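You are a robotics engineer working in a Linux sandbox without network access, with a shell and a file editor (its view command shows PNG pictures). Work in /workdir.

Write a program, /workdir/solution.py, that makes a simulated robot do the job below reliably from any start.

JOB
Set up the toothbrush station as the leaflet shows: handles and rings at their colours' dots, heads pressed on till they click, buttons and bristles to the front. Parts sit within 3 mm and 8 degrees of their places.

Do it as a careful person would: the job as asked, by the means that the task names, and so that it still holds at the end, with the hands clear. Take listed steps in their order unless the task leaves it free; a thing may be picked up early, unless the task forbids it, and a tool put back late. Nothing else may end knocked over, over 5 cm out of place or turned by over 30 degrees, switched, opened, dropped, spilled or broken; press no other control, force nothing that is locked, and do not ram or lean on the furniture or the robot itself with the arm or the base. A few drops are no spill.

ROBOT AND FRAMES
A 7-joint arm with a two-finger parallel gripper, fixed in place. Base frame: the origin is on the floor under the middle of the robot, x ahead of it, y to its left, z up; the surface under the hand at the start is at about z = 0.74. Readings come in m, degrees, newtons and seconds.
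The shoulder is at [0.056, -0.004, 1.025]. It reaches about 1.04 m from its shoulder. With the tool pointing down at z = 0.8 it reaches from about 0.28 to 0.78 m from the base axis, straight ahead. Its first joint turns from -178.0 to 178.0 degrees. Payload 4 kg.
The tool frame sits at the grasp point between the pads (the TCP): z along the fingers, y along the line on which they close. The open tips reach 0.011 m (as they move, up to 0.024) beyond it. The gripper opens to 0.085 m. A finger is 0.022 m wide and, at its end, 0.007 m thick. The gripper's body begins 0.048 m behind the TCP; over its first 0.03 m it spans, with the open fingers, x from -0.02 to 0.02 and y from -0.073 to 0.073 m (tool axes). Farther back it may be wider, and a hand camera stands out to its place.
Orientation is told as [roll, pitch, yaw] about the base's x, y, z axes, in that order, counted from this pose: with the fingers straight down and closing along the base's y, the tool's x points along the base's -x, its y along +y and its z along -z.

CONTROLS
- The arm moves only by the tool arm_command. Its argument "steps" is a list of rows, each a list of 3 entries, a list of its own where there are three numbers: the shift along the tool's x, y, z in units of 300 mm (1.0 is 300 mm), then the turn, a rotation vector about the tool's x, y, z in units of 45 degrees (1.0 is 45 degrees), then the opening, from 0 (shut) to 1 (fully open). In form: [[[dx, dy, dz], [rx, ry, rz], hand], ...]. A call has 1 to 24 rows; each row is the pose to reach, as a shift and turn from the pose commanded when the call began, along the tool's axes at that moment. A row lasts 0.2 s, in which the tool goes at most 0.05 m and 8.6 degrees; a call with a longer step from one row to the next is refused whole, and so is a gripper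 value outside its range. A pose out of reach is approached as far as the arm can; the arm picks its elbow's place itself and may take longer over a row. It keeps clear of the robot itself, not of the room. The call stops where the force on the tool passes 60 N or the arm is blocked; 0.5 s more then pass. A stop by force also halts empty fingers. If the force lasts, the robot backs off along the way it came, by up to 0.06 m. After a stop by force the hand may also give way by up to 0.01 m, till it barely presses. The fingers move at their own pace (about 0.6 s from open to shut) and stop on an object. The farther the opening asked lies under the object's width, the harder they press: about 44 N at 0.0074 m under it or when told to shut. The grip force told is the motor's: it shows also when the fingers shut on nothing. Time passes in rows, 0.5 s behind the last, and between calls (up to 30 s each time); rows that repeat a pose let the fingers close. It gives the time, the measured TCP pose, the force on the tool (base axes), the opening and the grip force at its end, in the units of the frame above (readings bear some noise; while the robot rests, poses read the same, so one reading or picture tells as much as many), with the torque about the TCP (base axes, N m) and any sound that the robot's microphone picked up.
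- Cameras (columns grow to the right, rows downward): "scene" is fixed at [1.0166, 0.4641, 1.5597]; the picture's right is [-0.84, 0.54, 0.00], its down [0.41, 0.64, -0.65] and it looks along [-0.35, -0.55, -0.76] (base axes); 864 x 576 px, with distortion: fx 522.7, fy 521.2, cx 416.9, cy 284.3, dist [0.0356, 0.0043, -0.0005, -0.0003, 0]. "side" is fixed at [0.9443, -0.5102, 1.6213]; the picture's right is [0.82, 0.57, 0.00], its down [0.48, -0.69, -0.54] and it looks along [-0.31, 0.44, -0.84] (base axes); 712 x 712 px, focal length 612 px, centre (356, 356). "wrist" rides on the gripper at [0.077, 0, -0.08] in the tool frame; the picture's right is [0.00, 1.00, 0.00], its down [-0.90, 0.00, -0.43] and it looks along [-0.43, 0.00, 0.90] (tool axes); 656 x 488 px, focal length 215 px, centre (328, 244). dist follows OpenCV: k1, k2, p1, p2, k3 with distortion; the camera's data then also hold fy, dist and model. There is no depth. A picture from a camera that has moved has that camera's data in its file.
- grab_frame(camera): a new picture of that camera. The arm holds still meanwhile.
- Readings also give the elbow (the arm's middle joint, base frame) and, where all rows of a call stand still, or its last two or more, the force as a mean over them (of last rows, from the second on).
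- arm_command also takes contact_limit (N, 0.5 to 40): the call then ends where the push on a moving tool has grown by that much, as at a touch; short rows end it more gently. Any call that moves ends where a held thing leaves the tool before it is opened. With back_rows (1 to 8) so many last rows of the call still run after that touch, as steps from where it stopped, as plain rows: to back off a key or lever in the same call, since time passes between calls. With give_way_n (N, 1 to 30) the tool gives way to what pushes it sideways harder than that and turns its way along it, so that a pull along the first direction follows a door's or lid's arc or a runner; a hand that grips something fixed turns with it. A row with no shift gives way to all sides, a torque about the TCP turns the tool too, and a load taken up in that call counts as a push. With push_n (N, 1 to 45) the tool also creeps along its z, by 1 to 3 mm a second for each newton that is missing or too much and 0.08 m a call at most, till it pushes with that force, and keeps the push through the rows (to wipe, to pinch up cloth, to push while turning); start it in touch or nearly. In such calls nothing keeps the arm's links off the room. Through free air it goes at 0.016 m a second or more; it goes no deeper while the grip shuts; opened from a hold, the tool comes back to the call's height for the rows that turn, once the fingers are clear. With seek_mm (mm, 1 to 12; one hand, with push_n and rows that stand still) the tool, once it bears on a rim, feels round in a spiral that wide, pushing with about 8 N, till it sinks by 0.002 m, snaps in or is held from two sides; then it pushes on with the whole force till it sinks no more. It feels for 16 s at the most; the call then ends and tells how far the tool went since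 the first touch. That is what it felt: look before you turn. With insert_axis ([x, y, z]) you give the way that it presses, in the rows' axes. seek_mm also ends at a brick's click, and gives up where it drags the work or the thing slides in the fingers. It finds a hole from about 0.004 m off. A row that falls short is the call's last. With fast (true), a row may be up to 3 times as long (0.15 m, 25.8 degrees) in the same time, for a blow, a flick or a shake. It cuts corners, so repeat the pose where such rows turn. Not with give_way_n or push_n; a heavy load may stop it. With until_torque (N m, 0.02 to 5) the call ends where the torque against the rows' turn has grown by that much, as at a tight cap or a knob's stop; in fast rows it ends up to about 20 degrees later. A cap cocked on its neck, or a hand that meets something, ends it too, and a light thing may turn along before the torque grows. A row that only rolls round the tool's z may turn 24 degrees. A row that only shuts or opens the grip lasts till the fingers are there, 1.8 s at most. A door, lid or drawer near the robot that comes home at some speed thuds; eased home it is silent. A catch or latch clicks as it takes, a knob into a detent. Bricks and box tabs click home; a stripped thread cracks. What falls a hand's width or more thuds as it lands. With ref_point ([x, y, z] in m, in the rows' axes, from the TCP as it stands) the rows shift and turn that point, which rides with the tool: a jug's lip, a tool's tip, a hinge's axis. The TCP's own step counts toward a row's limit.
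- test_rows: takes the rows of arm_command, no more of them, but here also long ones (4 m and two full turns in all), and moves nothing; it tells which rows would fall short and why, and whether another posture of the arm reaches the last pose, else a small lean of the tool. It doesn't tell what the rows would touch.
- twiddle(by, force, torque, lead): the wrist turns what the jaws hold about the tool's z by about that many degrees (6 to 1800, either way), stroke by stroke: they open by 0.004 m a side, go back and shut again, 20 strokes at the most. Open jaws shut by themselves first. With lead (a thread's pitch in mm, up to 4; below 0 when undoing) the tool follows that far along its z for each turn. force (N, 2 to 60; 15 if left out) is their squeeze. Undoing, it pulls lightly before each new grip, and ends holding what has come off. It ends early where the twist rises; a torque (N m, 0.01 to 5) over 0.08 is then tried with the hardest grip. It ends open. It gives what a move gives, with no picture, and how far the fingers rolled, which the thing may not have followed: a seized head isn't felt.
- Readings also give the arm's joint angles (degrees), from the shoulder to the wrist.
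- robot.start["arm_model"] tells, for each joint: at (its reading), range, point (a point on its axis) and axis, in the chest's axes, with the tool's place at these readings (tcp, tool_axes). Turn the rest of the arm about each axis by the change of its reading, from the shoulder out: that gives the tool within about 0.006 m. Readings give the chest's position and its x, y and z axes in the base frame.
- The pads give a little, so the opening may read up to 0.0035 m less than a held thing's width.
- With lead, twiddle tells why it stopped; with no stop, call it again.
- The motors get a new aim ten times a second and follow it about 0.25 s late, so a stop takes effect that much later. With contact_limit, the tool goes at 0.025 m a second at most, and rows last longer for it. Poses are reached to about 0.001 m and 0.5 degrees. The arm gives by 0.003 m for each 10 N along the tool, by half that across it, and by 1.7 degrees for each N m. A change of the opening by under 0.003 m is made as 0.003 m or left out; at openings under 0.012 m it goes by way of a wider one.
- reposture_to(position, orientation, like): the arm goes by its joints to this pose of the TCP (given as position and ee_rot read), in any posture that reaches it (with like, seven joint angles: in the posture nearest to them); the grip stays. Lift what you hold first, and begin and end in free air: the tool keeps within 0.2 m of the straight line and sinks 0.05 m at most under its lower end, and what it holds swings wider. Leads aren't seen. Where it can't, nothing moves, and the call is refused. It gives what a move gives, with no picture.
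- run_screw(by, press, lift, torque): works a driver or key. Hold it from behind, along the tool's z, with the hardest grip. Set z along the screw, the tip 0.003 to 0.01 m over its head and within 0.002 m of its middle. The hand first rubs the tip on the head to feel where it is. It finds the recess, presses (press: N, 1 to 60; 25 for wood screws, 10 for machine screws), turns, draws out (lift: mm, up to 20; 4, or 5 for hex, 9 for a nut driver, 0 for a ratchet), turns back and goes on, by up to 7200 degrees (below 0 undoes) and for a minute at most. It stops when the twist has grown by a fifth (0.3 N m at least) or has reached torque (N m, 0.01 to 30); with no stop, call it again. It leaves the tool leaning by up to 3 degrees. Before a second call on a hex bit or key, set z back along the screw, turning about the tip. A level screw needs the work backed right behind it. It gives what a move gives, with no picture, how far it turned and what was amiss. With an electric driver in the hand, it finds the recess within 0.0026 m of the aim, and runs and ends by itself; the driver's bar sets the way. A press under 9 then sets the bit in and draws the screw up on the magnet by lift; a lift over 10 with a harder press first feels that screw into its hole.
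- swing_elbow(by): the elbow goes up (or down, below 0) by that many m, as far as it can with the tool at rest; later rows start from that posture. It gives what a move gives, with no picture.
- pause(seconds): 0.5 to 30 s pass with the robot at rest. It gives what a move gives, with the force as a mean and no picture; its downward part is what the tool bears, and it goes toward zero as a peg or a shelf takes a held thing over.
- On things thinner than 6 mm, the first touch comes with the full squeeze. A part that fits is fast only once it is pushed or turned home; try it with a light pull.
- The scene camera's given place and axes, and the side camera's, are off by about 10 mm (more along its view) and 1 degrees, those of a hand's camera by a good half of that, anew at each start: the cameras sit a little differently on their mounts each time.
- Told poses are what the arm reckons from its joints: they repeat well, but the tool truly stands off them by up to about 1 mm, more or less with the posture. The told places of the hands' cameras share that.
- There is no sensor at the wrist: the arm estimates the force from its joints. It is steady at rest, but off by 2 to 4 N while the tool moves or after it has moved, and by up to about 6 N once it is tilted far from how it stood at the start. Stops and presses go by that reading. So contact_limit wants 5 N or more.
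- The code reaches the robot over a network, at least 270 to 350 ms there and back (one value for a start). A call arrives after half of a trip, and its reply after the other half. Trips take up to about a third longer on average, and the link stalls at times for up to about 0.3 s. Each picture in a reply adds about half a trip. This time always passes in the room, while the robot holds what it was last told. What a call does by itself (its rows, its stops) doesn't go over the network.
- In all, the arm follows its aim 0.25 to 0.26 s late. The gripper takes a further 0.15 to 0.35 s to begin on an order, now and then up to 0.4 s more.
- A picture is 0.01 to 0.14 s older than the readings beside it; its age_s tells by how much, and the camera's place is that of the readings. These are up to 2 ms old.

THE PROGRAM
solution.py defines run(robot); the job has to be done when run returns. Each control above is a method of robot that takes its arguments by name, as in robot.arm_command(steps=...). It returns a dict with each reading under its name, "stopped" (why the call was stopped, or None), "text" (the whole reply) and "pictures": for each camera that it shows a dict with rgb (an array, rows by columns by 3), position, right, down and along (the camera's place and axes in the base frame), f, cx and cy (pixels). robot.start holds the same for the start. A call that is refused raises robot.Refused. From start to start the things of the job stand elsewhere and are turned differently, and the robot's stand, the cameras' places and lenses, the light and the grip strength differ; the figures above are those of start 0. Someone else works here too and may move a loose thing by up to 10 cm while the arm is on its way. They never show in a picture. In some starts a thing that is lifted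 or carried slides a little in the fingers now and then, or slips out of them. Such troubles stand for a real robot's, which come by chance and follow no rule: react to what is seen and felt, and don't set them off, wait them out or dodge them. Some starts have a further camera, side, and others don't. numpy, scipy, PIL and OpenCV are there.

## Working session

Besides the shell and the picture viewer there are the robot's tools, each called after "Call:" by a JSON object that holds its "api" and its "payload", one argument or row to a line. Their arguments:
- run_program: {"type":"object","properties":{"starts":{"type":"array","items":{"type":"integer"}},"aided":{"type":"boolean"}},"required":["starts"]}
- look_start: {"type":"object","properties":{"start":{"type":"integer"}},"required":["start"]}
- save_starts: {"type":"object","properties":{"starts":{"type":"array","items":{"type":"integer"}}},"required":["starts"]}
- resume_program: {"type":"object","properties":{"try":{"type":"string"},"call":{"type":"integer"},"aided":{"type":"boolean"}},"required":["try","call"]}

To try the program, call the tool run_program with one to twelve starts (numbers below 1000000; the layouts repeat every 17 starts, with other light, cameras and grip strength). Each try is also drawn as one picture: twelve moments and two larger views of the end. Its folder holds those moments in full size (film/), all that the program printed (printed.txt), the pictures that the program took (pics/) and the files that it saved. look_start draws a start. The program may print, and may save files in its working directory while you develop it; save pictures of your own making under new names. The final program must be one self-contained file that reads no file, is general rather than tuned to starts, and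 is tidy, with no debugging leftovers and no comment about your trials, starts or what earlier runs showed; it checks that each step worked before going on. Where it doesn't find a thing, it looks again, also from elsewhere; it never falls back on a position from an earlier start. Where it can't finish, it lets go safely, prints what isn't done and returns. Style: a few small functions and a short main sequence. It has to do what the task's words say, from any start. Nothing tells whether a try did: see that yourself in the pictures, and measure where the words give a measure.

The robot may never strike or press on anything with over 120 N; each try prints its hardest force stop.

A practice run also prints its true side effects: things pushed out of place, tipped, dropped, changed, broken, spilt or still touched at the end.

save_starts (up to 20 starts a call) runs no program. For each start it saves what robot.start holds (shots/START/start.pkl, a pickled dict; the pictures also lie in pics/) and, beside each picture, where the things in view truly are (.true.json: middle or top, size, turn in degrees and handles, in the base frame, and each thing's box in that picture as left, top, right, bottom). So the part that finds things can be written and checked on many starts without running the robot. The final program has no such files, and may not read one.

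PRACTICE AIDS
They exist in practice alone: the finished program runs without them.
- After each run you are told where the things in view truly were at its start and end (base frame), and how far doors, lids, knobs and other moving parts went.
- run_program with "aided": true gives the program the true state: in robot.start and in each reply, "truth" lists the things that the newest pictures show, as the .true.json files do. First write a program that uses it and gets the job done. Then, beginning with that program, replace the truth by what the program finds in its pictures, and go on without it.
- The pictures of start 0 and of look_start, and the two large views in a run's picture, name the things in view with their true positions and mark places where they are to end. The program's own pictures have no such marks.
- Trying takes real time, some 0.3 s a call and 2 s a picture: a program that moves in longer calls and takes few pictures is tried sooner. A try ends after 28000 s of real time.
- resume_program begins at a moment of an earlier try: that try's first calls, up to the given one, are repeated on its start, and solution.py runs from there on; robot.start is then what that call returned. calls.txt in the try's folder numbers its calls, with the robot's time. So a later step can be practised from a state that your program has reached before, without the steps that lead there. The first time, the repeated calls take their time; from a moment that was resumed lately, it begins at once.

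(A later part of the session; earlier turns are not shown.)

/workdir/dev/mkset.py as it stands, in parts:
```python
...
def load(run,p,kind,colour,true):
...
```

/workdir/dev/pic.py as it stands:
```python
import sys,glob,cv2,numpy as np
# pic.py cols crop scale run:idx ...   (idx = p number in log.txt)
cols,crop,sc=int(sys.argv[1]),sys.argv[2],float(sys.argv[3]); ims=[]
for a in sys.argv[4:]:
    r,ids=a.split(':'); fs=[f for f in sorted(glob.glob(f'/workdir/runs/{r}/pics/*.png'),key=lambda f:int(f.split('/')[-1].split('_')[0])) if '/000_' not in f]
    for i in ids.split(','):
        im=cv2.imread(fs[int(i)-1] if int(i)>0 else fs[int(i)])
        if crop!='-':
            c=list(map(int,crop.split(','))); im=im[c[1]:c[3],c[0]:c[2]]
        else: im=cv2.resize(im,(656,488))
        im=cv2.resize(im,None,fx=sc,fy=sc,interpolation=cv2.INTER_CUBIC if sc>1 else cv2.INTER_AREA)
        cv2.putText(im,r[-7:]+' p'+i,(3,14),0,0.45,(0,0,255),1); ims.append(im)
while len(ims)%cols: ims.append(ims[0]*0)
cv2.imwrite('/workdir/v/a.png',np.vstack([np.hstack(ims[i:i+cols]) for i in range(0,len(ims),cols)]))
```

```bash
cd /workdir; grep -n "" runs/034_start500/log.txt | awk -F: '$1>0' | grep -n -E "DROP|TROUBLE|STOPPED|HEARD|stray|rescue|stand" | cut -c1-220 | head -50; wc -l runs/034_start500/log.txt
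```

```text
30:30:c76 p23     DROP at [592.8 -114.0 817.9] None
31:31:c78 p23 TROUBLE cup the fingers are empty
52:52:c112 p34 TROUBLE missing Counter({('cup', ''): 1})
53:53:c137 p45   stray cup [593.2 -117.0 778.3] 22.16 0.91 0.85
54:54:c137 p45   stray cup [593.2 -116.9 778.3] 22.09 0.92 0.87
55:55:c137 p45   stray cup [593.2 -116.9 778.3] 22.17 0.91 0.86
56:56:c137 p45   stray cup [593.2 -116.9 778.3] 22.16 0.91 0.86
78:78:c137 p45 RECOVER stand_up cup [593.2 -116.9 778.3] 22.09 1.61 [593.5 -119.2 801.4 0.0 -10.0 -83.3] [717.9 37.8 780.4 -0.0 -32.1 19.9] 13.00
151:151:c367 p84     DROP at [594.9 -1.4 909.2] None
152:152:c369 p84 TROUBLE blue handle the fingers are empty
168:168:c402 p95 TROUBLE missing Counter({('handle', 'blue'): 1})
169:169:c431 p106   stray blue handle [594.7 -1.4 830.7] 0.22 0.82 0.00
170:170:c431 p106   stray blue handle [594.6 -1.4 830.7] 0.22 0.81 0.00
171:171:c431 p106   stray blue handle [598.3 -4.7 798.9] 168.26 0.48 0.00
172:172:c431 p106   stray blue handle [584.0 10.1 795.4] 161.18 0.50 0.16
187:187:c431 p106 TROUBLE missing Counter({('handle', 'blue'): 1})
188:188:c458 p117   stray blue handle [582.2 -0.5 840.8] 25.25 0.47 0.37
189:189:c458 p117   stray blue handle [594.6 -1.5 830.4] 0.26 0.86 0.00
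190:190:c458 p117   stray blue handle [575.4 0.2 825.5] 150.41 0.40 0.27
191:191:c458 p117   stray blue handle [565.7 0.9 784.0] 158.34 0.63 0.40
206:206:c458 p117 TROUBLE missing Counter({('handle', 'blue'): 1})
236:236:c575 p135     DROP at [594.2 -1.7 960.2] None
237:237:c577 p135 TROUBLE blue ring the fingers are empty
247:247:c610 p146 TROUBLE missing Counter({('ring', 'blue'): 1})
248:248:c637 p157   stray blue ring [619.6 16.2 758.3] 138.65 0.34 0.00
258:258:c637 p157 TROUBLE missing Counter({('ring', 'blue'): 1})
268:268:c662 p168 TROUBLE missing Counter({('ring', 'blue'): 1})
299:299:c770 p181 TROUBLE head it does not click
307:307:c809 p192 TROUBLE missing Counter({('head', ''): 1})
308:308:c835 p203   stray head [629.3 181.5 754.3] 93.96 0.74 0.43
309:309:c835 p203   stray head [629.3 181.6 755.8] 89.56 0.75 0.45
310:310:c835 p203   stray head [629.2 181.4 754.8] 92.16 0.75 0.39
311:311:c835 p203   stray head [629.3 181.6 755.9] 89.53 0.75 0.44
319:319:c835 p203 RECOVER stand_up head [629.3 181.6 755.8] 89.56 inf None None 13.00
321:321:c835 p203 TROUBLE head there is no room to pick up the fallen head
328:328:c866 p214 TROUBLE missing Counter({('head', ''): 1})
329:329:c892 p225   stray head [629.6 181.3 754.1] 94.30 0.80 0.54
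330:330:c892 p225   stray head [629.6 181.5 756.4] 88.94 0.80 0.58
331:331:c892 p225   stray head [629.4 181.3 754.6] 92.59 0.80 0.39
332:332:c892 p225   stray head [629.5 181.5 756.3] 88.92 0.81 0.58
340:340:c892 p225 RECOVER stand_up head [629.5 181.5 756.3] 88.92 inf None None 13.00
342:342:c892 p225 TROUBLE head there is no room to pick up the fallen head
349:349:c923 p236 TROUBLE missing Counter({('head', ''): 1})
350:350:c951 p247   stray head [629.6 181.8 756.3] 88.13 0.78 0.57
351:351:c951 p247   stray head [629.6 181.3 754.5] 92.04 0.80 0.39
352:352:c951 p247   stray head [629.6 181.3 754.5] 92.09 0.80 0.39
353:353:c951 p247   stray head [629.6 181.3 754.5] 92.02 0.79 0.39
361:361:c951 p247 RECOVER stand_up head [629.6 181.8 756.3] 88.13 inf None None 13.00
363:363:c951 p247 TROUBLE head there is no room to pick up the fallen head
370:370:c984 p258 TROUBLE missing Counter({('head', ''): 1})
469 runs/034_start500/log.txt
```

View /workdir/runs/034_start500/film.png

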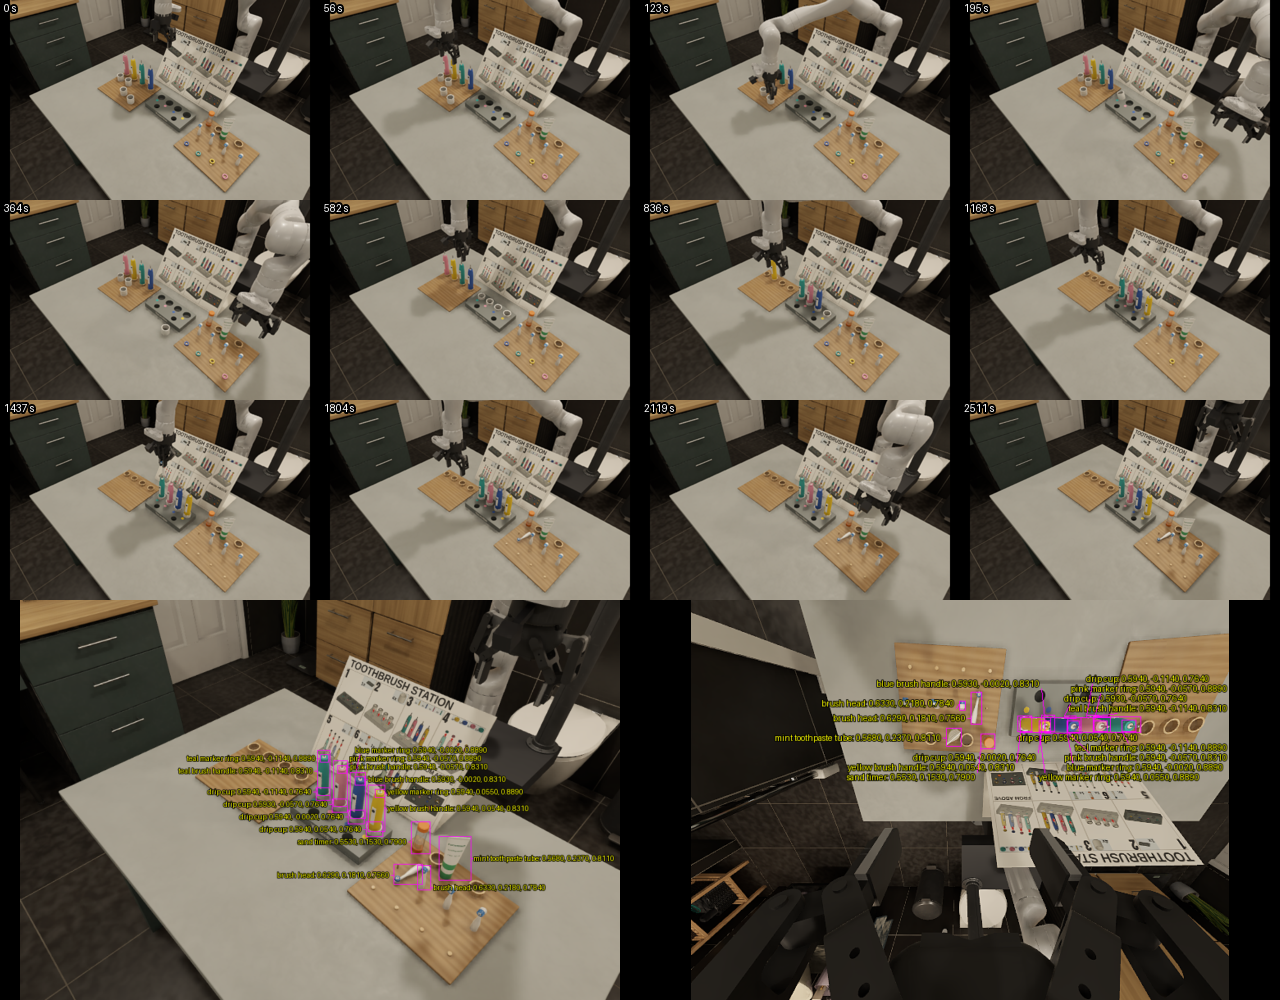

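```bash
cd /workdir && sed -n 268,306p runs/034_start500/log.txt | cut -c1-230; python3 - <<'EOF'
import pickle,numpy as np
np.set_printoptions(suppress=True,precision=1,linewidth=200)
L=pickle.load(open('runs/034_start500/log.pkl','rb'))
for i in range(742,786):
    n,kw,r=L[i]
    if 'position' in r: print(i,n,{k:v for k,v in kw.items() if k!='steps'},len(kw.get('steps',[])),np.array(r['position'])*1000,np.array(r['ee_rot']),np.array(r['force']),round(r['grip_width']*1000,1),r.get('heard') or '',(r['stopped'] or '')[:70])
    else: print(i,n)
EOF
python3 dev/pic.py 3 - 0.7 034_start500:179,180,181
```

```text
c662 p168 TROUBLE missing Counter({('ring', 'blue'): 1})
c662 p168 plan blue ring 0.00 [594.0 -1.8 911.2 0.0 0.0 -0.1] [594.0 -1.8 911.2 0.0 0.0 -0.1]
c665 p169 take blue ring [0.4 -0.0 0.0 0.0 0.0 0.0] 0.52
c675 p169   gripped 20.00 25.30 [-0.5 -0.0 -0.1 -0.2 0.1 0.3]
c680 p171   held [-1.3 0.2 -1.4] [-0.2 -0.2 0.0] 0.74 20.00 [0.5 0.0 -25.5 0.2 -0.1 -0.3]
c686 p171   push (0, 0) [0.3 -0.4 -1.5 0.1 -0.1 0.2] [-0.3 1.5 3.4] False
c689 p172   check [0.5 0.8 0.0 0.0 0.0 0.0] 0.69
c689 p172 plan yellow ring 0.59 [699.1 273.6 774.7 0.0 -5.0 19.9] [593.6 54.1 912.1 0.0 -5.0 9.9]
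c693 p173 take yellow ring [0.1 -0.5 0.0 0.0 0.0 0.0] 0.87
c698 p173   gripped 20.00 24.70 [-0.2 0.1 -0.2 0.0 -0.0 0.1]
c705 p175   held [-0.5 -0.1 -0.8] [0.2 -0.2 0.0] 0.66 20.00 [-1.6 -0.0 -26.3 -1.7 4.7 -20.2]
c707 p175   push (0, 0) [0.0 0.3 -1.7 0.1 -0.2 -0.2] [-2.3 -0.3 4.5] False
c710 p176   check [-0.7 0.5 0.0 0.0 0.0 0.0] 0.53
c710 p176 plan head 0.38 [628.4 154.7 820.8 0.0 0.0 -4.6] [593.8 -113.8 966.3 0.0 0.0 -0.1]
c714 p177 take head [0.4 -0.4 0.0 0.0 0.0 1.6] 0.87
c726 p177   gripped 12.80 24.70 [-0.3 -1.1 -1.3 -0.3 -0.1 -0.3]
c732 p179   held [-0.5 1.7 -1.5] [1.1 -0.3 0.0] 0.66 12.80 [0.1 0.0 -71.3 0.3 0.1 360.3]
c734 p179   push (0, 0) [1.4 0.0 17.2 0.3 -0.2 0.0] [1.1 -1.4 1.3] True
c735 p179   push (0, 0) [0.9 -0.2 17.2 0.2 -0.6 0.0] [0.4 0.6 1.0] True
c742 p181   held [-4.1 -2.3 0.9] [-1.7 2.5 0.0] 0.42 12.40 [-0.4 1.7 -72.8 1.4 -0.2 360.3]
c748 p181   push (0, 0) [0.9 -0.9 15.9 0.1 -0.2 -0.5] [-0.8 1.2 2.4] True
c749 p181   push (0, 0) [1.0 -1.1 15.9 0.1 -0.5 -0.5] [-0.5 -0.6 1.5] True
c754 p181   push (1.3, 0) [1.5 0.1 15.9 -0.2 -0.3 0.1] [-0.8 1.5 1.9] True
c755 p181   push (1.3, 0) [1.4 0.1 15.9 -0.3 -0.2 0.1] [-0.3 1.1 0.9] True
c762 p181   push (-1.3, 0) [-0.3 -0.3 15.9 -0.0 -0.2 0.1] [-0.5 1.0 0.8] True
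c763 p181   push (-1.3, 0) [-1.3 -0.1 15.7 -0.0 -0.5 0.1] [-1.1 0.6 0.4] True
c766 p181   push (0, 1.3) [0.1 1.6 -2.8 -0.0 0.2 -0.4] [-2.7 0.6 0.6] False
c767 p181   press 20 [596.6 -111.3 963.0 -1.6 0.1 -0.8] [-2.3 1.6 2.2] None
c768 p181   press 27 [594.9 -111.7 932.6 -1.6 0.4 -0.8] [-2.7 -0.6 1.2] None
c769 p181   press 34 [597.3 -111.2 917.1 -1.5 -0.4 -0.7] [-2.6 0.8 22.8] None
c770 p181   press 40 [603.5 -111.5 918.1 -1.6 -1.4 -0.7] [-1.9 1.7 5.4] None
c770 p181 TROUBLE head it does not click
c780 p181   push (0, 0) [-0.2 -0.2 -2.9 -0.1 -0.1 0.0] [-0.6 0.6 1.7] False
c809 p192 survey 
   head [631.3 218.7 748.2   0.    0.  355.9] 
   head [634.4 282.6 748.2   0.    0.  356.8] 
   head [637.8 346.7 748.2   0.    0.  357.3] 
   timer [552.9 153.2 748.2   0.    0.   -0.1] 
   tube [568.1 237.7 748.2   0.    0.   39.3]
742 grab_frame
743 arm_command {} 3 [ 594.3 -112.9  988.1] [  1.2  -0.2 179.7] [-1.4  0.3 -0.7] 12.4  
744 arm_command {} 2 [ 595.2 -113.5  988.5] [  1.2  -0.3 179.6] [-1.3  0.5 -0.3] 12.4  
745 arm_command {} 2 [ 595.2 -113.4  988.6] [  1.2  -0.3 179.6] [-1.4  0.5 -0.4] 12.4  
746 arm_command {} 2 [ 595.  -112.1  988.6] [  1.6   0.1 179.6] [-1.3 -0.3 -0.7] 12.4  
747 arm_command {} 2 [ 595.3 -113.6  988.5] [  1.2  -0.2 179.1] [-0.7 -0.5 -0.1] 12.4  
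748 arm_command {'contact_limit': 7} 11 [ 595.9 -114.   982.4] [  1.3   0.  179.1] [-0.8  1.2  2.4] 12.4  stopped in row 6: the force on the tool changed by as much as was aske
749 arm_command {'contact_limit': 7} 8 [ 596.  -114.2  982.4] [  1.3   0.3 179.1] [-0.5 -0.6  1.5] 12.4  stopped in row 4: the force on the tool changed by as much as was aske
750 arm_command {} 3 [ 595.3 -113.1  987.8] [  1.3  -0.4 179.1] [-1.8 -0.5  0.2] 12.4  
751 arm_command {} 2 [ 595.6 -114.   988.7] [  1.3  -0.4 179.6] [-1.1  0.8  0.5] 12.4  
752 arm_command {} 2 [ 596.9 -112.3  988.5] [  1.3   0.3 179.6] [-1.8  0.9  0.1] 12.4  
753 arm_command {} 2 [ 596.4 -113.   988.5] [  1.7   0.  179.6] [-1.3  0.3  0.5] 12.4  
754 arm_command {'contact_limit': 7} 11 [ 596.5 -113.   982.4] [  1.6   0.1 179.7] [-0.8  1.5  1.9] 12.4  stopped in row 6: the force on the tool changed by as much as was aske
755 arm_command {'contact_limit': 7} 8 [ 596.4 -113.   982.4] [  1.7   0.  179.7] [-0.3  1.1  0.9] 12.4  stopped in row 4: the force on the tool changed by as much as was aske
756 arm_command {} 3 [ 595.4 -113.4  988.1] [  1.3  -0.4 179.7] [-0.1  0.3 -0.2] 12.4  
757 arm_command {} 2 [ 593.9 -113.4  988. ] [  1.7   0.  179.7] [-0.3  0.6 -0.8] 12.4  
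758 arm_command {} 2 [ 594.3 -113.2  988.7] [  1.3  -0.4 179.7] [-0.2  0.2 -1.1] 12.4  
759 arm_command {} 2 [ 593.4 -112.6  988.8] [  1.   -0.1 179.2] [-0.4  0.3 -0.6] 12.4  
760 arm_command {} 2 [ 594.1 -113.1  988.5] [  1.7   0.  179.7] [-0.4  0.8  0.5] 12.4  
761 arm_command {} 2 [ 592.8 -113.1  988.4] [  1.3  -0.4 179.7] [-1.2  0.4  1. ] 12.4  
762 arm_command {'contact_limit': 7} 10 [ 594.7 -113.4  982.4] [  1.4   0.  179.7] [-0.5  1.   0.8] 12.4  stopped in row 6: the force on the tool changed by as much as was aske
763 arm_command {'contact_limit': 7} 8 [ 593.7 -113.2  982.2] [  1.4   0.3 179.7] [-1.1  0.6  0.4] 12.4  stopped in row 4: the force on the tool changed by as much as was aske
764 arm_command {} 3 [ 593.5 -112.8  988. ] [  1.1   0.  179.7] [-0.4  0.5  0.1] 12.4  
765 arm_command {} 2 [ 594.8 -112.   988.7] [  1.5  -0.4 179.2] [-0.3  0.   0.5] 12.4  
766 arm_command {'contact_limit': 7} 11 [ 595.1 -111.5  963.7] [  1.4  -0.4 179.2] [-2.7  0.6  0.6] 12.4  
767 arm_command {'contact_limit': 20} 24 [ 596.6 -111.3  963. ] [  1.6  -0.1 179.2] [-2.3  1.6  2.2] 12.4  stopped in row 14: the force on the tool changed by as much as was ask
768 arm_command {'contact_limit': 27} 24 [ 594.9 -111.7  932.6] [  1.6  -0.4 179.2] [-2.7 -0.6  1.2] 12.4  
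769 arm_command {'contact_limit': 34} 24 [ 597.3 -111.2  917.1] [  1.5   0.4 179.3] [-2.6  0.8 22.8] 12.4  
770 arm_command {'contact_limit': 40} 24 [ 603.5 -111.5  918.1] [  1.6   1.4 179.3] [-1.9  1.7  5.4] 12.4  stopped in row 23: the force on the tool passed its limit at 62 N (the
771 pause {'seconds': 1.0} 0 [ 603.6 -111.5  918. ] [  1.7   1.5 179.3] [-1.1  1.9  5.7] 12.4  
772 arm_command {} 4 [ 603.1 -112.2 1006.2] [  1.7   1.5 179.3] [0.2 0.4 0.8] 12.4  
773 arm_command {} 9 [ 629.4  155.  1007.8] [  1.3  -0.4 176.7] [-0.7 -0.1 -0.8] 12.4  
774 arm_command {} 6 [629.9 153.  851.1] [  1.4   0.1 176.7] [-0.1 -0.4  1.2] 12.4  
775 arm_command {} 2 [629.1 153.9 844.2] [  1.1  -0.5 176.7] [-3.   1.4 -0.1] 12.4  
776 arm_command {} 2 [629.7 154.4 844. ] [  1.5   0.  176.7] [-1.3  0.2  0.7] 12.4  
777 arm_command {} 2 [629.8 154.4 844. ] [  1.5   0.  176.7] [-1.4  0.1  0.6] 12.4  
778 arm_command {} 2 [628.4 154.6 843.8] [  1.1  -0.4 176.7] [-0.9  0.8  0.9] 12.4  
779 arm_command {} 2 [629.8 154.4 844. ] [  1.5  -0.1 176.7] [-0.8  0.8  1.1] 12.4  
780 arm_command {'contact_limit': 7} 11 [629.2 154.1 818.1] [  1.5  -0.1 176.7] [-0.6  0.6  1.7] 12.4  
781 arm_command {} 1 [629.3 154.2 818.5] [  1.5  -0.1 176.7] [-0.6  0.6  1.7] 21.2  
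782 arm_command {} 11 [629.5 154.5 999.7] [  1.5  -0.1 176.7] [-1.5  0.5  0.7] 21.2  
783 arm_command {} 7 [ 572.8  139.2 1190.4] [  0.1   0.2 176.8] [-2.5 -0.4  0.4] 21.2  
784 reposture_to {'position': [0.5939592827163004, -0.02976950195399025, 1.1681675344755056], 'orientation': [0.0, 0.0, 179.9047322233497], 'like': [-3.1910726277805384, 25, 0, 65, 0, 90, 0]} 0 [ 594.   -29.9 1168.2] [   0.2    0.1 -180. ] [-0.6  0.7  0.7] 21.2  
785 arm_command {} 1 [ 594.1  -29.7 1168.1] [   0.3    0.1 -180. ] [-2.5  1.   0.4] 85.2  
```

View /workdir/v/a.png

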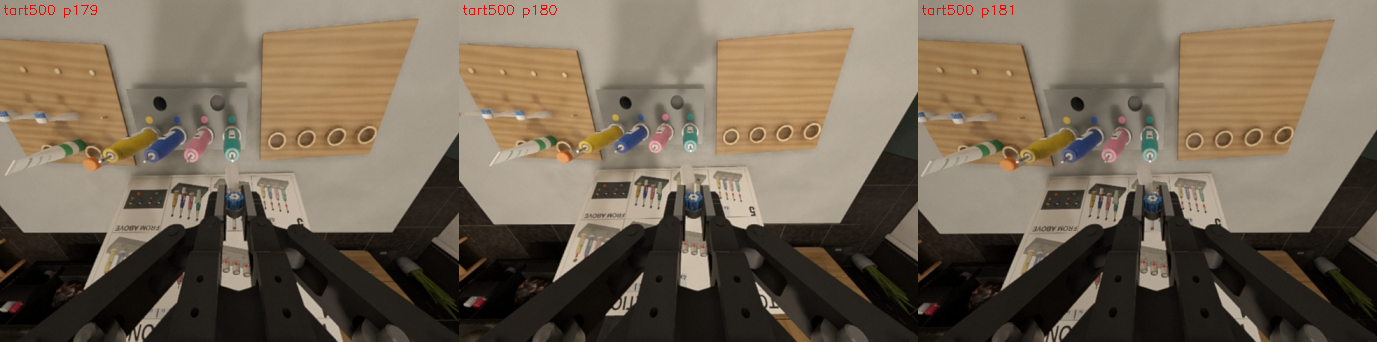

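```bash
cd /workdir && python3 dev/pic.py 4 285,190,385,330 3.4 034_start500:178,179,180,181 034_start501:-13,-12,-20,-19; cat dev/lib.py
```

```text
import glob,sys,os,pickle,json
exec(compile(''.join(open(f).read() for f in sorted(glob.glob('/workdir/src/[a-z]_*.py'))),'SRC','exec'))
def truth(s):
    seen={}
    for f in glob.glob(f'/workdir/shots/{s%17}/pics/*.true.json'):
        for t in json.load(open(f))['things']: seen[(t['name'],tuple(t['centre']))]=t
    return list(seen.values())
def calls(run):
    log=pickle.load(open(f'{run}/log.pkl','rb'))
    pics={c:sorted(glob.glob(f'{run}/pics/*_{c}.png'),key=lambda f:int(f.split('/')[-1].split('_')[0])) for c in ('scene','side','wrist')}
    n={c:0 for c in pics}
    for name,kw,rep in log:
        for c,p in (rep.get('pictures') or {}).items():
            if n[c]<len(pics[c]): p['file']=pics[c][n[c]]
            n[c]+=1
    return log
def rgb(p):
    p=dict(p); p['rgb']=cv2.imread(p['file'])[:,:,::-1].copy(); return p
def wrist_views(run,mount=np.zeros(6),only=None):
    out=[];last=None
    for name,kw,rep in calls(run):
        if 'position' in rep: last=rep
        if name=='grab_frame' and 'wrist' in rep['pictures']:
            if only is not None and len(out) not in only: out.append(None); continue
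            r,p,y=last['ee_rot']; hand=np.r_[np.multiply(last['position'],1000),-r,-p,wrap(y-180)]
            out.append(View(rgb(rep['pictures']['wrist']),hand,last['grip_width']*1000,mount))
    return out
np.set_printoptions(suppress=True,linewidth=200)
def calibrated(run,n=8,only=None):
    views=wrist_views(run,only=only)
    base=find_base(views[0])
    base,share=fit_base(views[:n],base,(0,1,2,3,4,5,6,7,8,11),(12,12,8,5,3,2,1.5,1.5)); mount=views[0].mount
    for v in views:
        if v: v.set_mount(mount)
    return views,mount,base,share
KIND={'drip cup':'cup','brush handle':'handle','marker ring':'ring','brush head':'head','sand timer':'timer','toothpaste tube':'tube'}
def true_parts(s):
    out=[]
    for t in truth(s):
        k=[v for n,v in KIND.items() if n in t['name']][0]; c=t['name'].split()[0]
        p=upright([t['centre'][0]*1000,t['centre'][1]*1000,t['foot_top_z'][0]*1000],t['yaw']-90)
        if k=='head': p[:3]=to_world(p,[-2,0,0])
        out.append(Part(k,c if c in COLOURS else '',p))
    return out
def draw(view,kind,pose,half=60,scale=4):
    rows=part_outline(kind,to_local(pose,view.eye)); px=view.project(to_world(pose,rows[:,:3]))
    c=((px.min(0)+px.max(0))/2).round().astype(int)
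    im=cv2.copyMakeBorder((np.clip(view.image,0,1)*255).astype('u1')[:,:,::-1],400,400,400,400,0)
    im=cv2.resize(im[c[1]-half+400:c[1]+half+400,c[0]-half+400:c[0]+half+400],None,fx=scale,fy=scale,interpolation=cv2.INTER_CUBIC)
    vis=view.read('open',px)>0.9
    for p,v in zip(px,vis): cv2.circle(im,tuple((((p-c+half+0.5)*scale-0.5)*16).round().astype(int).tolist()),20,(0,0,255) if v else (255,255,0),-1,cv2.LINE_AA,4)
    return im
def sheet(ims,cols,out):
    while len(ims)%cols: ims.append(ims[0]*0)
    cv2.imwrite(out,np.vstack([np.hstack(ims[i:i+cols]) for i in range(0,len(ims),cols)]))
def mount_of(run):
    import re
    l=[x for x in open(run+'/log.txt') if ' base [' in x][0]
    a=re.findall(r'\[([-0-9. ]+)\]',l)
    return np.array(a[1].split(),float),np.array(a[0].split(),float)
```

View /workdir/v/a.png

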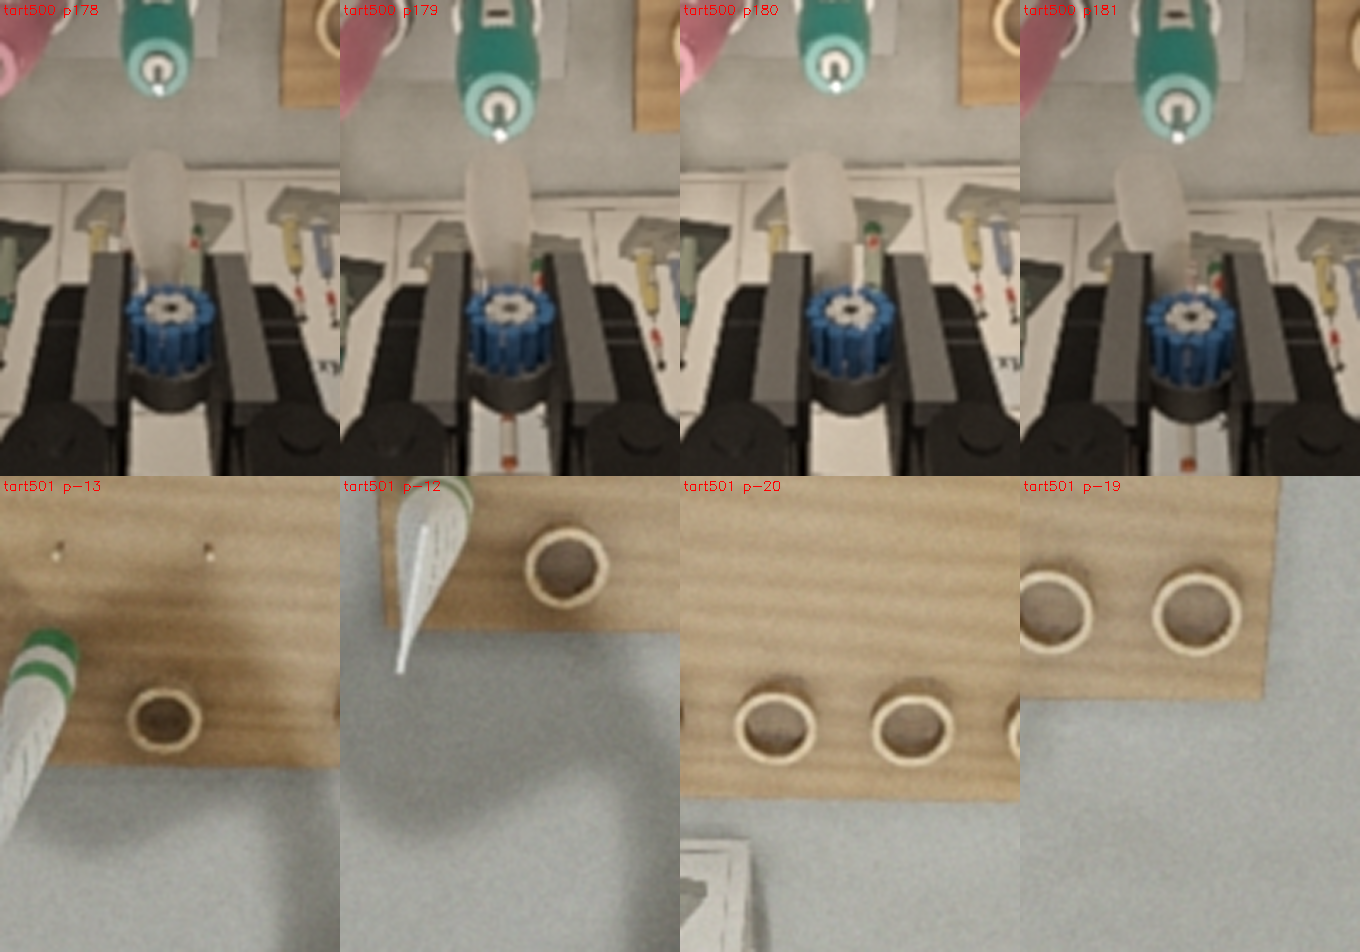

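```bash
cd /workdir && for r in 505 506 507; do echo == $r; grep -E "DROP|TROUBLE|STOPPED|HEARD|RECOVER" runs/034_start$r/log.txt | grep -v "snap" | cut -c1-190 | tail -22; done
```

```text
== 505
c788 p171 RECOVER roll_out tube [609.7 -441.3 750.5] 95.68 0.59 [574.8 -432.7 791.7 0.0 0.0 -5.8] [572.6 -454.6 791.7 0.0 0.0 -5.8] 13.00
c832 p182 TROUBLE missing Counter({('tube', ''): 1})
c860 p193 RECOVER stand_up tube [611.9 -443.1 751.0] 96.21 inf None None 13.00
c860 p193 RECOVER roll_out tube [611.9 -443.1 751.0] 96.21 0.66 [577.3 -433.3 792.5 0.0 0.0 -8.0] [574.3 -455.1 792.5 0.0 0.0 -8.0] 13.00
c904 p204 TROUBLE missing Counter({('tube', ''): 1})
c933 p215 RECOVER stand_up tube [614.2 -441.7 750.4] 96.25 inf None None 13.00
c933 p215 RECOVER roll_out tube [614.2 -441.7 750.4] 96.25 0.61 [580.3 -429.7 791.9 0.0 0.0 -11.5] [576.0 -451.3 791.9 0.0 0.0 -11.5] 13.00
c977 p226 TROUBLE missing Counter({('tube', ''): 1})
c1005 p237 RECOVER stand_up tube [615.7 -445.8 751.0] 95.98 inf None None 13.00
c1005 p237 RECOVER roll_out tube [615.7 -445.8 751.0] 95.98 0.78 [581.8 -434.0 792.4 0.0 0.0 -11.3] [577.5 -455.5 792.4 0.0 0.0 -11.3] 13.00
c1052 p248 TROUBLE missing Counter({('tube', ''): 1})
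c1082 p259 RECOVER stand_up tube [618.4 -447.5 750.7] 95.59 inf None None 13.00
c1082 p259 RECOVER roll_out tube [618.4 -447.5 750.7] 95.59 0.85 [584.9 -434.4 791.8 0.0 0.0 -13.3] [579.8 -455.8 791.8 0.0 0.0 -13.3] 13.00
c1123 p270 TROUBLE missing Counter({('tube', ''): 1})
c1149 p281 RECOVER stand_up tube [622.3 -441.0 749.5] 95.60 inf None None 13.00
c1149 p281 RECOVER roll_out tube [622.3 -441.0 749.5] 95.60 0.65 [590.6 -423.9 790.6 0.0 0.0 -20.3] [583.0 -444.6 790.6 0.0 0.0 -20.3] 13.00
c1190 p292 TROUBLE missing Counter({('tube', ''): 1})
c1218 p303 RECOVER stand_up tube [621.1 -446.2 750.9] 95.75 inf None None 13.00
c1218 p303 RECOVER roll_out tube [621.1 -446.2 750.9] 95.75 0.76 [589.5 -429.0 792.2 0.0 0.0 -20.6] [581.8 -449.6 792.2 0.0 0.0 -20.6] 13.00
c1261 p314 TROUBLE missing Counter({('tube', ''): 1})
c1290 p325 RECOVER stand_up tube [625.8 -440.1 750.2] 95.70 inf None None 13.00
c1290 p325 RECOVER roll_out tube [625.8 -440.1 750.2] 95.70 0.65 [596.1 -419.7 791.4 0.0 0.0 -26.5] [586.3 -439.4 791.4 0.0 0.0 -26.5] 13.00
== 506
c581 p170 TROUBLE missing Counter({('tube', ''): 1})
c608 p181 RECOVER stand_up yellow handle [464.4 41.9 755.5] 89.19 12.47 [469.2 13.9 776.4 0.0 20.0 99.7] [669.1 -129.0 792.8 -0.0 -69.2 -79.9] 7
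c661 p193 TROUBLE missing Counter({('timer', ''): 1})
c686 p204 TROUBLE missing Counter({('tube', ''): 1})
c713 p215 RECOVER stand_up timer [542.9 148.2 761.6] 89.49 inf None None 13.00
c713 p215 RECOVER roll_out timer [542.9 148.2 761.6] 89.49 inf None None 13.00
c713 p215 TROUBLE yellow handle there is no room to pick up the fallen timer
c746 p226 TROUBLE missing Counter({('timer', ''): 1})
c773 p237 TROUBLE missing Counter({('tube', ''): 1})
c799 p248 RECOVER stand_up timer [542.9 148.0 760.9] 90.30 inf None None 13.00
c799 p248 RECOVER roll_out timer [542.9 148.0 760.9] 90.30 inf None None 13.00
c799 p248 TROUBLE yellow handle there is no room to pick up the fallen timer
c833 p259 TROUBLE missing Counter({('timer', ''): 1})
c861 p270 TROUBLE missing Counter({('tube', ''): 1})
c885 p281 RECOVER stand_up timer [542.9 148.1 761.3] 90.12 inf None None 13.00
c885 p281 RECOVER roll_out timer [542.9 148.1 761.3] 90.12 inf None None 13.00
c885 p281 TROUBLE yellow handle there is no room to pick up the fallen timer
c914 p292 TROUBLE missing Counter({('timer', ''): 1})
c943 p303 TROUBLE missing Counter({('tube', ''): 1})
c971 p314 RECOVER stand_up timer [543.0 148.3 761.3] 89.71 inf None None 13.00
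c971 p314 RECOVER roll_out timer [543.0 148.3 761.3] 89.71 inf None None 13.00
c971 p314 TROUBLE yellow handle there is no room to pick up the fallen timer
== 507
c865 p214 TROUBLE missing Counter({('head', ''): 1})
c880 p215 TROUBLE head the fingers are empty
c913 p226 TROUBLE missing Counter({('head', ''): 1})
c941 p237 TROUBLE missing Counter({('head', ''): 1})
c970 p248 TROUBLE missing Counter({('head', ''): 1})
c983 p249 TROUBLE head the fingers are empty
c1016 p260 TROUBLE missing Counter({('head', ''): 1})
c1044 p271 TROUBLE missing Counter({('head', ''): 1})
c1069 p282 TROUBLE missing Counter({('head', ''): 1})
c1080 p283 TROUBLE head the fingers are empty
c1113 p294 TROUBLE missing Counter({('head', ''): 1})
c1140 p305 TROUBLE missing Counter({('head', ''): 1})
c1169 p316 TROUBLE missing Counter({('head', ''): 1})
c1181 p317 TROUBLE head the fingers are empty
c1215 p328 TROUBLE missing Counter({('head', ''): 1})
c1242 p339 TROUBLE missing Counter({('head', ''): 1})
c1271 p350 TROUBLE missing Counter({('head', ''): 1})
c1286 p351 TROUBLE head the fingers are empty
c1317 p362 TROUBLE missing Counter({('head', ''): 1})
c1344 p373 TROUBLE missing Counter({('head', ''): 1})
c1371 p384 TROUBLE missing Counter({('head', ''): 1})
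c1378 p385 TROUBLE head the fingers are empty
```

```bash
cd /workdir && python3 - <<'EOF'
import cv2,numpy as np
ims=[cv2.imread(f'runs/034_start{r}/film.png')[600:] for r in (505,506,507)]
cv2.imwrite('v/a.png',np.vstack(ims))
EOF
```

```text
(no output)
```

View /workdir/v/a.png

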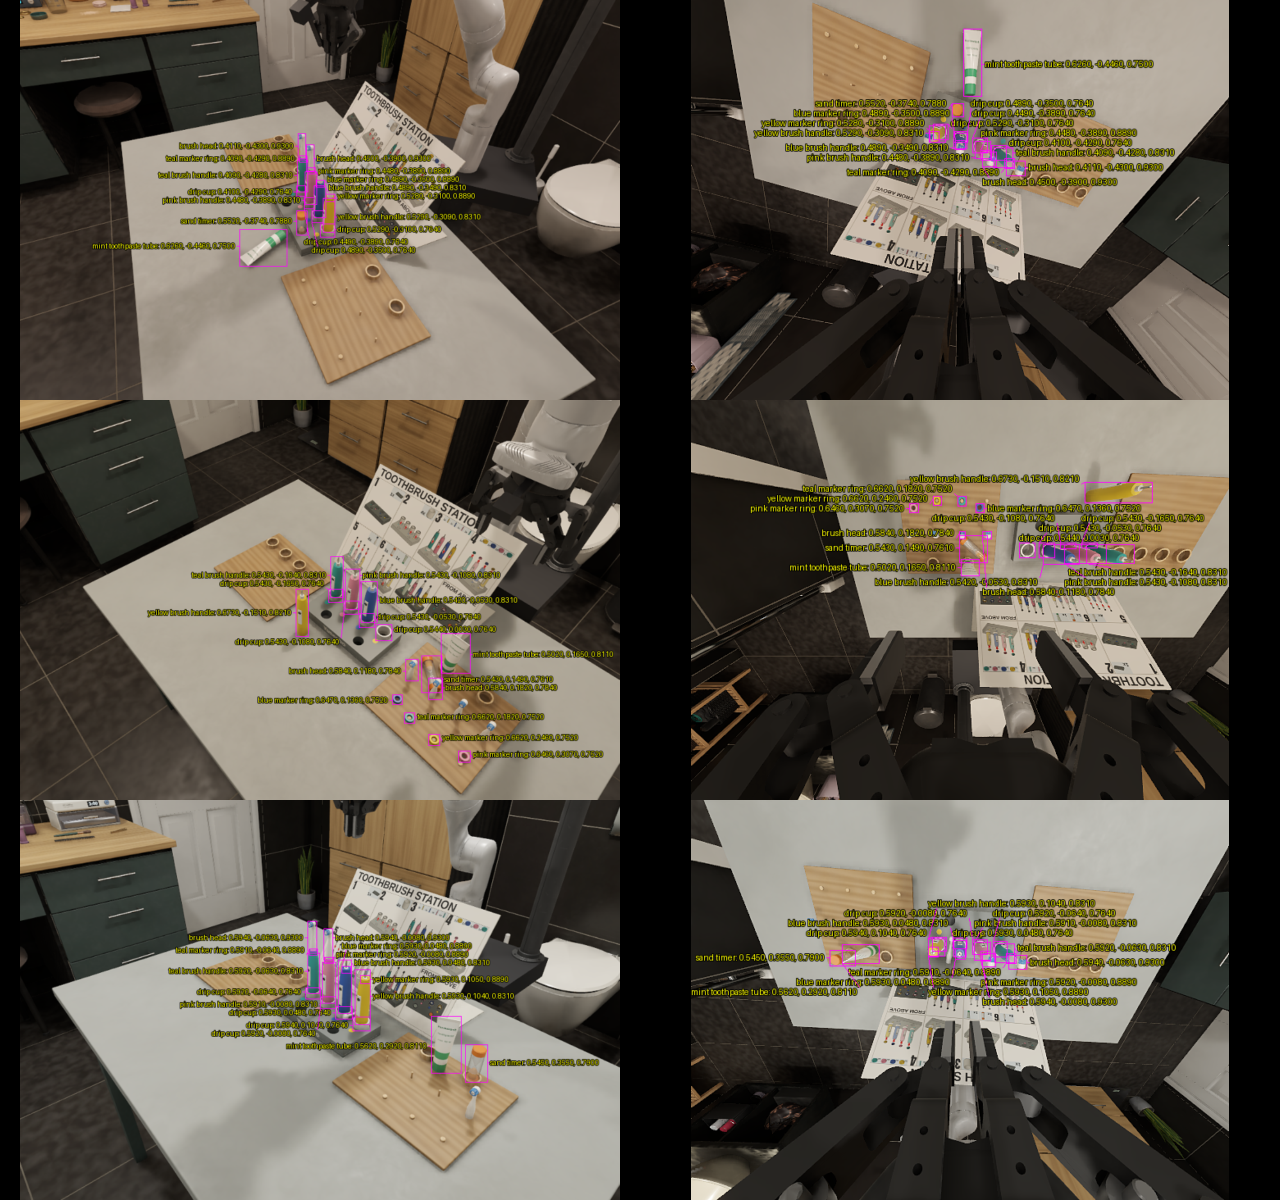

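```bash
cd /workdir && grep -n -A30 -E "DROP" runs/034_start507/log.txt | tail -34 | cut -c1-200; python3 dev/pic.py 3 - 0.7 034_start507:183,184,187,188,189,190,191,192,193
```

```text
78-   pink ring [720.7 413.1 747.1   0.    0.    0.2] 
79-   blue ring [704.9 208.9 747.1   0.    0.    0.2] 
--
190:c574 p113     DROP at [592.1 48.1 1043.8] thud
191-c576 p113 TROUBLE head the fingers are empty
192-c607 p124 survey 
193-   head [624.9 400.8 747.1   0.    0.  361.1] 
194-   timer [544.8 355.  747.1   0.    0.    0.2] 
195-   tube [562.3 291.7 747.1   0.    0.   30.4]
196-c607 p124 TROUBLE missing Counter({('head', ''): 1})
197-c634 p135 survey 
198-   head [625.  400.7 747.1   0.    0.   -0.5] 
199-   timer [545.1 354.5 747.1   0.    0.    0.2] 
200-   tube [562.5 291.5 747.1   0.    0.   29.8]
201-c634 p135 TROUBLE missing Counter({('head', ''): 1})
202-c664 p146 survey 
203-   head [625.  401.  747.1   0.    0.  359.4] 
204-   timer [545.  355.  747.1   0.    0.    0.2] 
205-   tube [562.3 291.8 747.1   0.    0.   30. ]
206-c664 p146 TROUBLE missing Counter({('head', ''): 1})
207-c664 p146 plan head 0.12 [593.0 47.8 965.2 0.0 0.0 0.2] [593.0 47.8 965.2 0.0 0.0 0.2]
208-c667 p147 take head [-1.2 -1.1 0.0 0.0 0.0 8.9] 0.44
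209-c675 p147 TROUBLE head the fingers are empty
210-c709 p158 survey 
211-   head [624.9 400.9 747.1   0.    0.  359.3] 
212-   timer [545.1 354.7 747.1   0.    0.    0.2] 
213-   tube [562.3 291.7 747.1   0.    0.   29.8]
214-c709 p158 TROUBLE missing Counter({('head', ''): 1})
215-c737 p169 survey 
216-   head [624.8 401.  747.1   0.    0.  359. ] 
217-   timer [544.7 354.9 747.1   0.    0.    0.2] 
218-   tube [562.2 292.  747.1   0.    0.   30.1]
219-c737 p169 TROUBLE missing Counter({('head', ''): 1})
220-c766 p180 survey 
```

View /workdir/v/a.png

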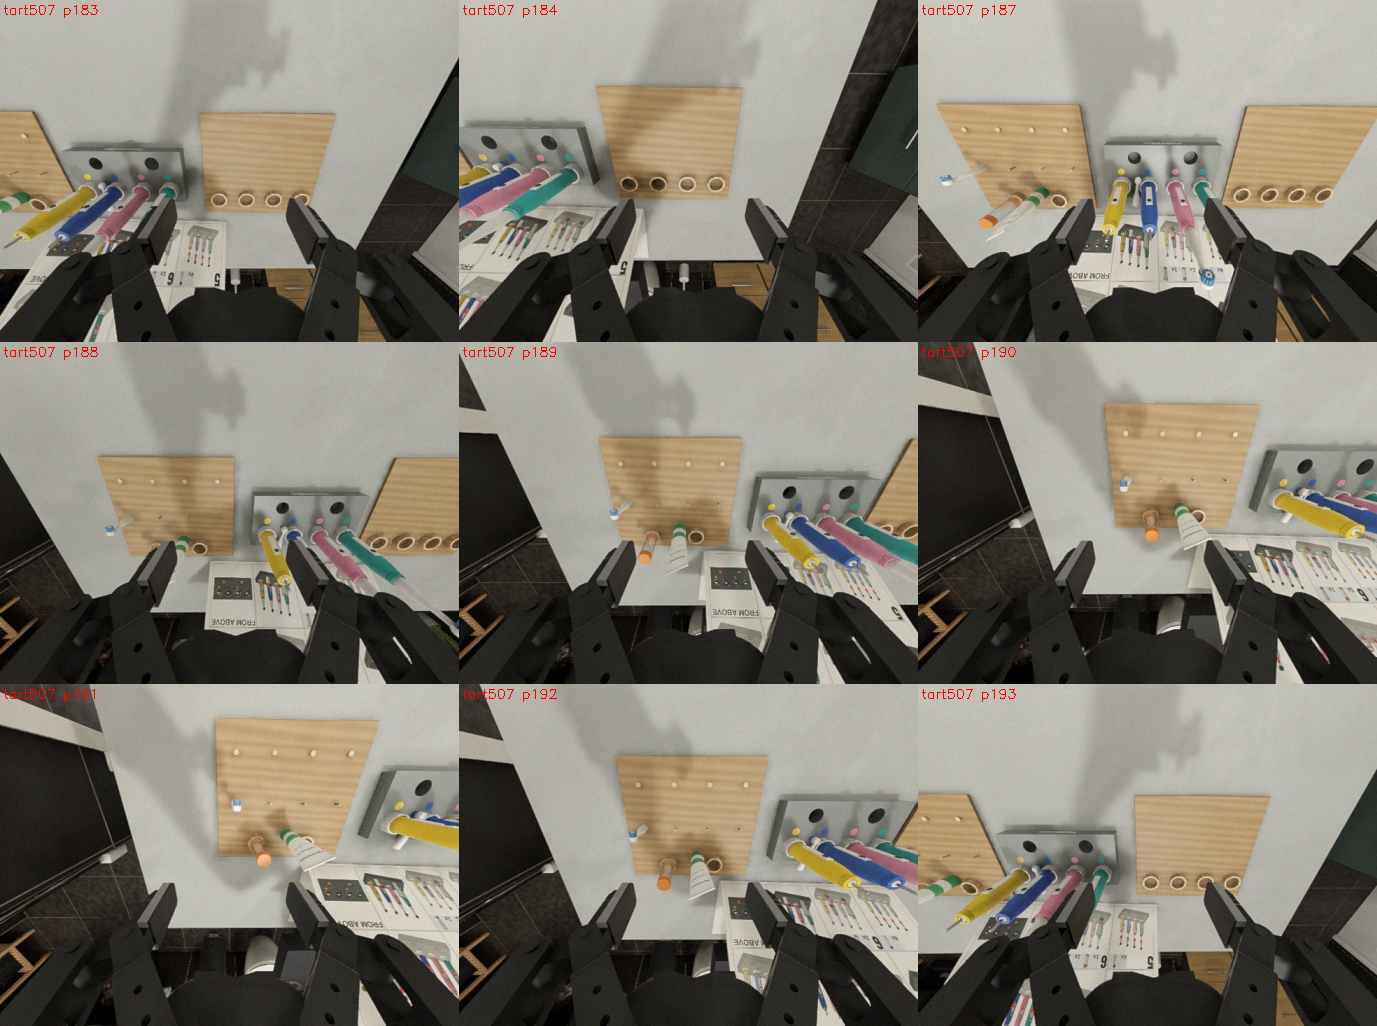

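```bash
cd /workdir
head -12 runs/034_start505/log.txt | cut -c1-200; grep -B3 -A8 "c788" runs/034_start505/log.txt | cut -c1-200; grep -n "note(" src/*.py | cut -c1-200; cat dev/t_tip.py | head -50
```

```text
c1 p0 find_base 1.00
c5 p1 find_base 1.00
c8 p2 find_base 1.00
c25 p9 base [468.3 -370.3 767.9 0.0 0.0 -44.8] [1.9 -0.1 -3.7 -0.0 0.3 0.3] 0.99 ['teal', 'pink', 'blue', 'yellow'] [391.8 -300.3 745.3 0.0 -29.6 -44.7] 0.98
c52 p20 survey 
   cup [ 231.5 -650.3  747.9    0.     0.   -44.8] 
   cup [ 430.3 -599.8  747.9    0.     0.   -44.8] 
   cup [ 316.7 -701.   747.9    0.     0.   -44.8] 
   cup [ 383.  -629.   747.9    0.     0.   -44.8] 
   teal handle [ 265.7 -526.2  747.9    0.     0.   -45.8] 
   pink handle [ 175.3 -616.6  747.9    0.     0.   -46. ] 
   blue handle [ 310.6 -480.9  747.9    0.     0.   -45. ] 
c732 p149 TROUBLE tube the fingers are empty
c764 p160 survey
c764 p160 TROUBLE missing Counter({('tube', ''): 1})
c788 p171   stray tube [609.7 -441.3 750.5] 95.68 0.81 0.80
c788 p171   stray tube [609.7 -441.3 750.5] 95.68 0.81 0.80
c788 p171   stray tube [556.7 -433.6 753.4] 85.57 0.54 0.00
c788 p171   stray tube [609.7 -441.3 750.5] 95.68 0.81 0.80
c788 p171 survey 
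   tube [ 546.6 -434.8  756.8  117.5   77.6  111.1]
c788 p171 RECOVER stand_up tube [609.7 -441.3 750.5] 95.68 inf None None 13.00
c788 p171 RECOVER roll_out tube [609.7 -441.3 750.5] 95.68 0.59 [574.8 -432.7 791.7 0.0 0.0 -5.8] [572.6 -454.6 791.7 0.0 0.0 -5.8] 13.00
c794 p171   touch [-0.2 -0.2 -0.9 -0.0 0.4 0.2] [0.9 0.2 0.3] True
c795 p171   rolled [0.9 -0.6 -0.6 -0.5 -0.0 0.2] [-1.9 1.1 7.6]
c832 p182 survey
c832 p182 TROUBLE missing Counter({('tube', ''): 1})
c860 p193   stray tube [611.9 -443.1 751.0] 96.21 0.78 0.78
c860 p193   stray tube [611.9 -443.1 751.0] 96.21 0.78 0.78
c860 p193   stray tube [611.9 -443.1 751.0] 96.21 0.79 0.78
c860 p193   stray tube [558.8 -436.0 754.1] 86.04 0.52 0.00
src/e_base.py:30:    note("find_base", share)
src/f_find.py:184:        note("  stray", part, part.middle, lean(part.pose), share, merit)
src/h_bench.py:68:    note("base", bench.base, bench.mount, share, bench.colours, bench.leaflet, leaflet_share)
src/h_bench.py:79:        note("TROUBLE base not seen")
src/h_bench.py:103:        note("survey", *[f"\n   {part} {part.pose.round(1)}" for part in bench.loose])
src/h_bench.py:106:        note("TROUBLE missing", missing())
src/i_steps.py:16:    note("plan", wanted, plan.cost, plan.take, plan.put)
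src/i_steps.py:34:    note("take", part, seen.pose - part.pose, share)
src/i_steps.py:55:    note("  gripped", arm.width, arm.reply["grip_force"], arm.pose - hand)
src/i_steps.py:70:    note("  seat", (base - bench.base)[:2], share)
src/i_steps.py:84:    note("  held", to_local(bench.held.pose, held.pose[:3]), held.pose[3:] - bench.held.pose[3:], share, bench.arm.width, bench.held.pose)
src/i_steps.py:98:            note("  push", nudge, arm.pose - home, arm.reply["force"], bool(arm.reply["stopped"]))
src/i_steps.py:109:        note("  press", force, arm.pose, arm.reply["force"], arm.reply.get("heard"))
src/i_steps.py:137:        note("  check", np.r_[(part.pose - wanted.seat)[:5], turn], share)
src/i_steps.py:159:        note("TROUBLE sits wrong")
src/i_steps.py:174:    note("  touch", arm.pose - plan.take, arm.reply["force"], bool(arm.reply["stopped"]))
src/i_steps.py:176:    note("  rolled", arm.pose - plan.put, arm.reply["force"])
src/i_steps.py:187:    note("  stood", arm.pose - plan.put, arm.reply["force"], arm.width)
src/i_steps.py:198:        note("RECOVER", action.__name__, part, part.middle, lean(part.pose), plan.cost, plan.take, plan.put, plan.play)
src/z_main.py:26:            note("TROUBLE", steps[0], trouble)
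from lib import *
import time
for f in sys.argv[1:]:
    base,L=pickle.load(open(f'fallen{f}.pkl','rb'))
    P=[(Part(k,c,p),s) for k,c,p,s in L]
    for p,s in P:
        if s and not p.stands:
            t=time.time(); others=[q for q,ss in P if not ss]
            plan=plan_standing_up(p,base,others)
            if plan.part is None: print(f,p,p.middle.round(),round(lean(p.pose)),'NO PLAN',round(time.time()-t)); continue
            end=chain(plan.put,inverse(plan.take),p.pose)
            print(f,p,p.middle.round(),round(lean(p.pose)),'cost',round(plan.cost,1),plan.take.round(),plan.put.round(),'lean',round(lean(end)),round(time.time()-t),'s',flush=True)
```

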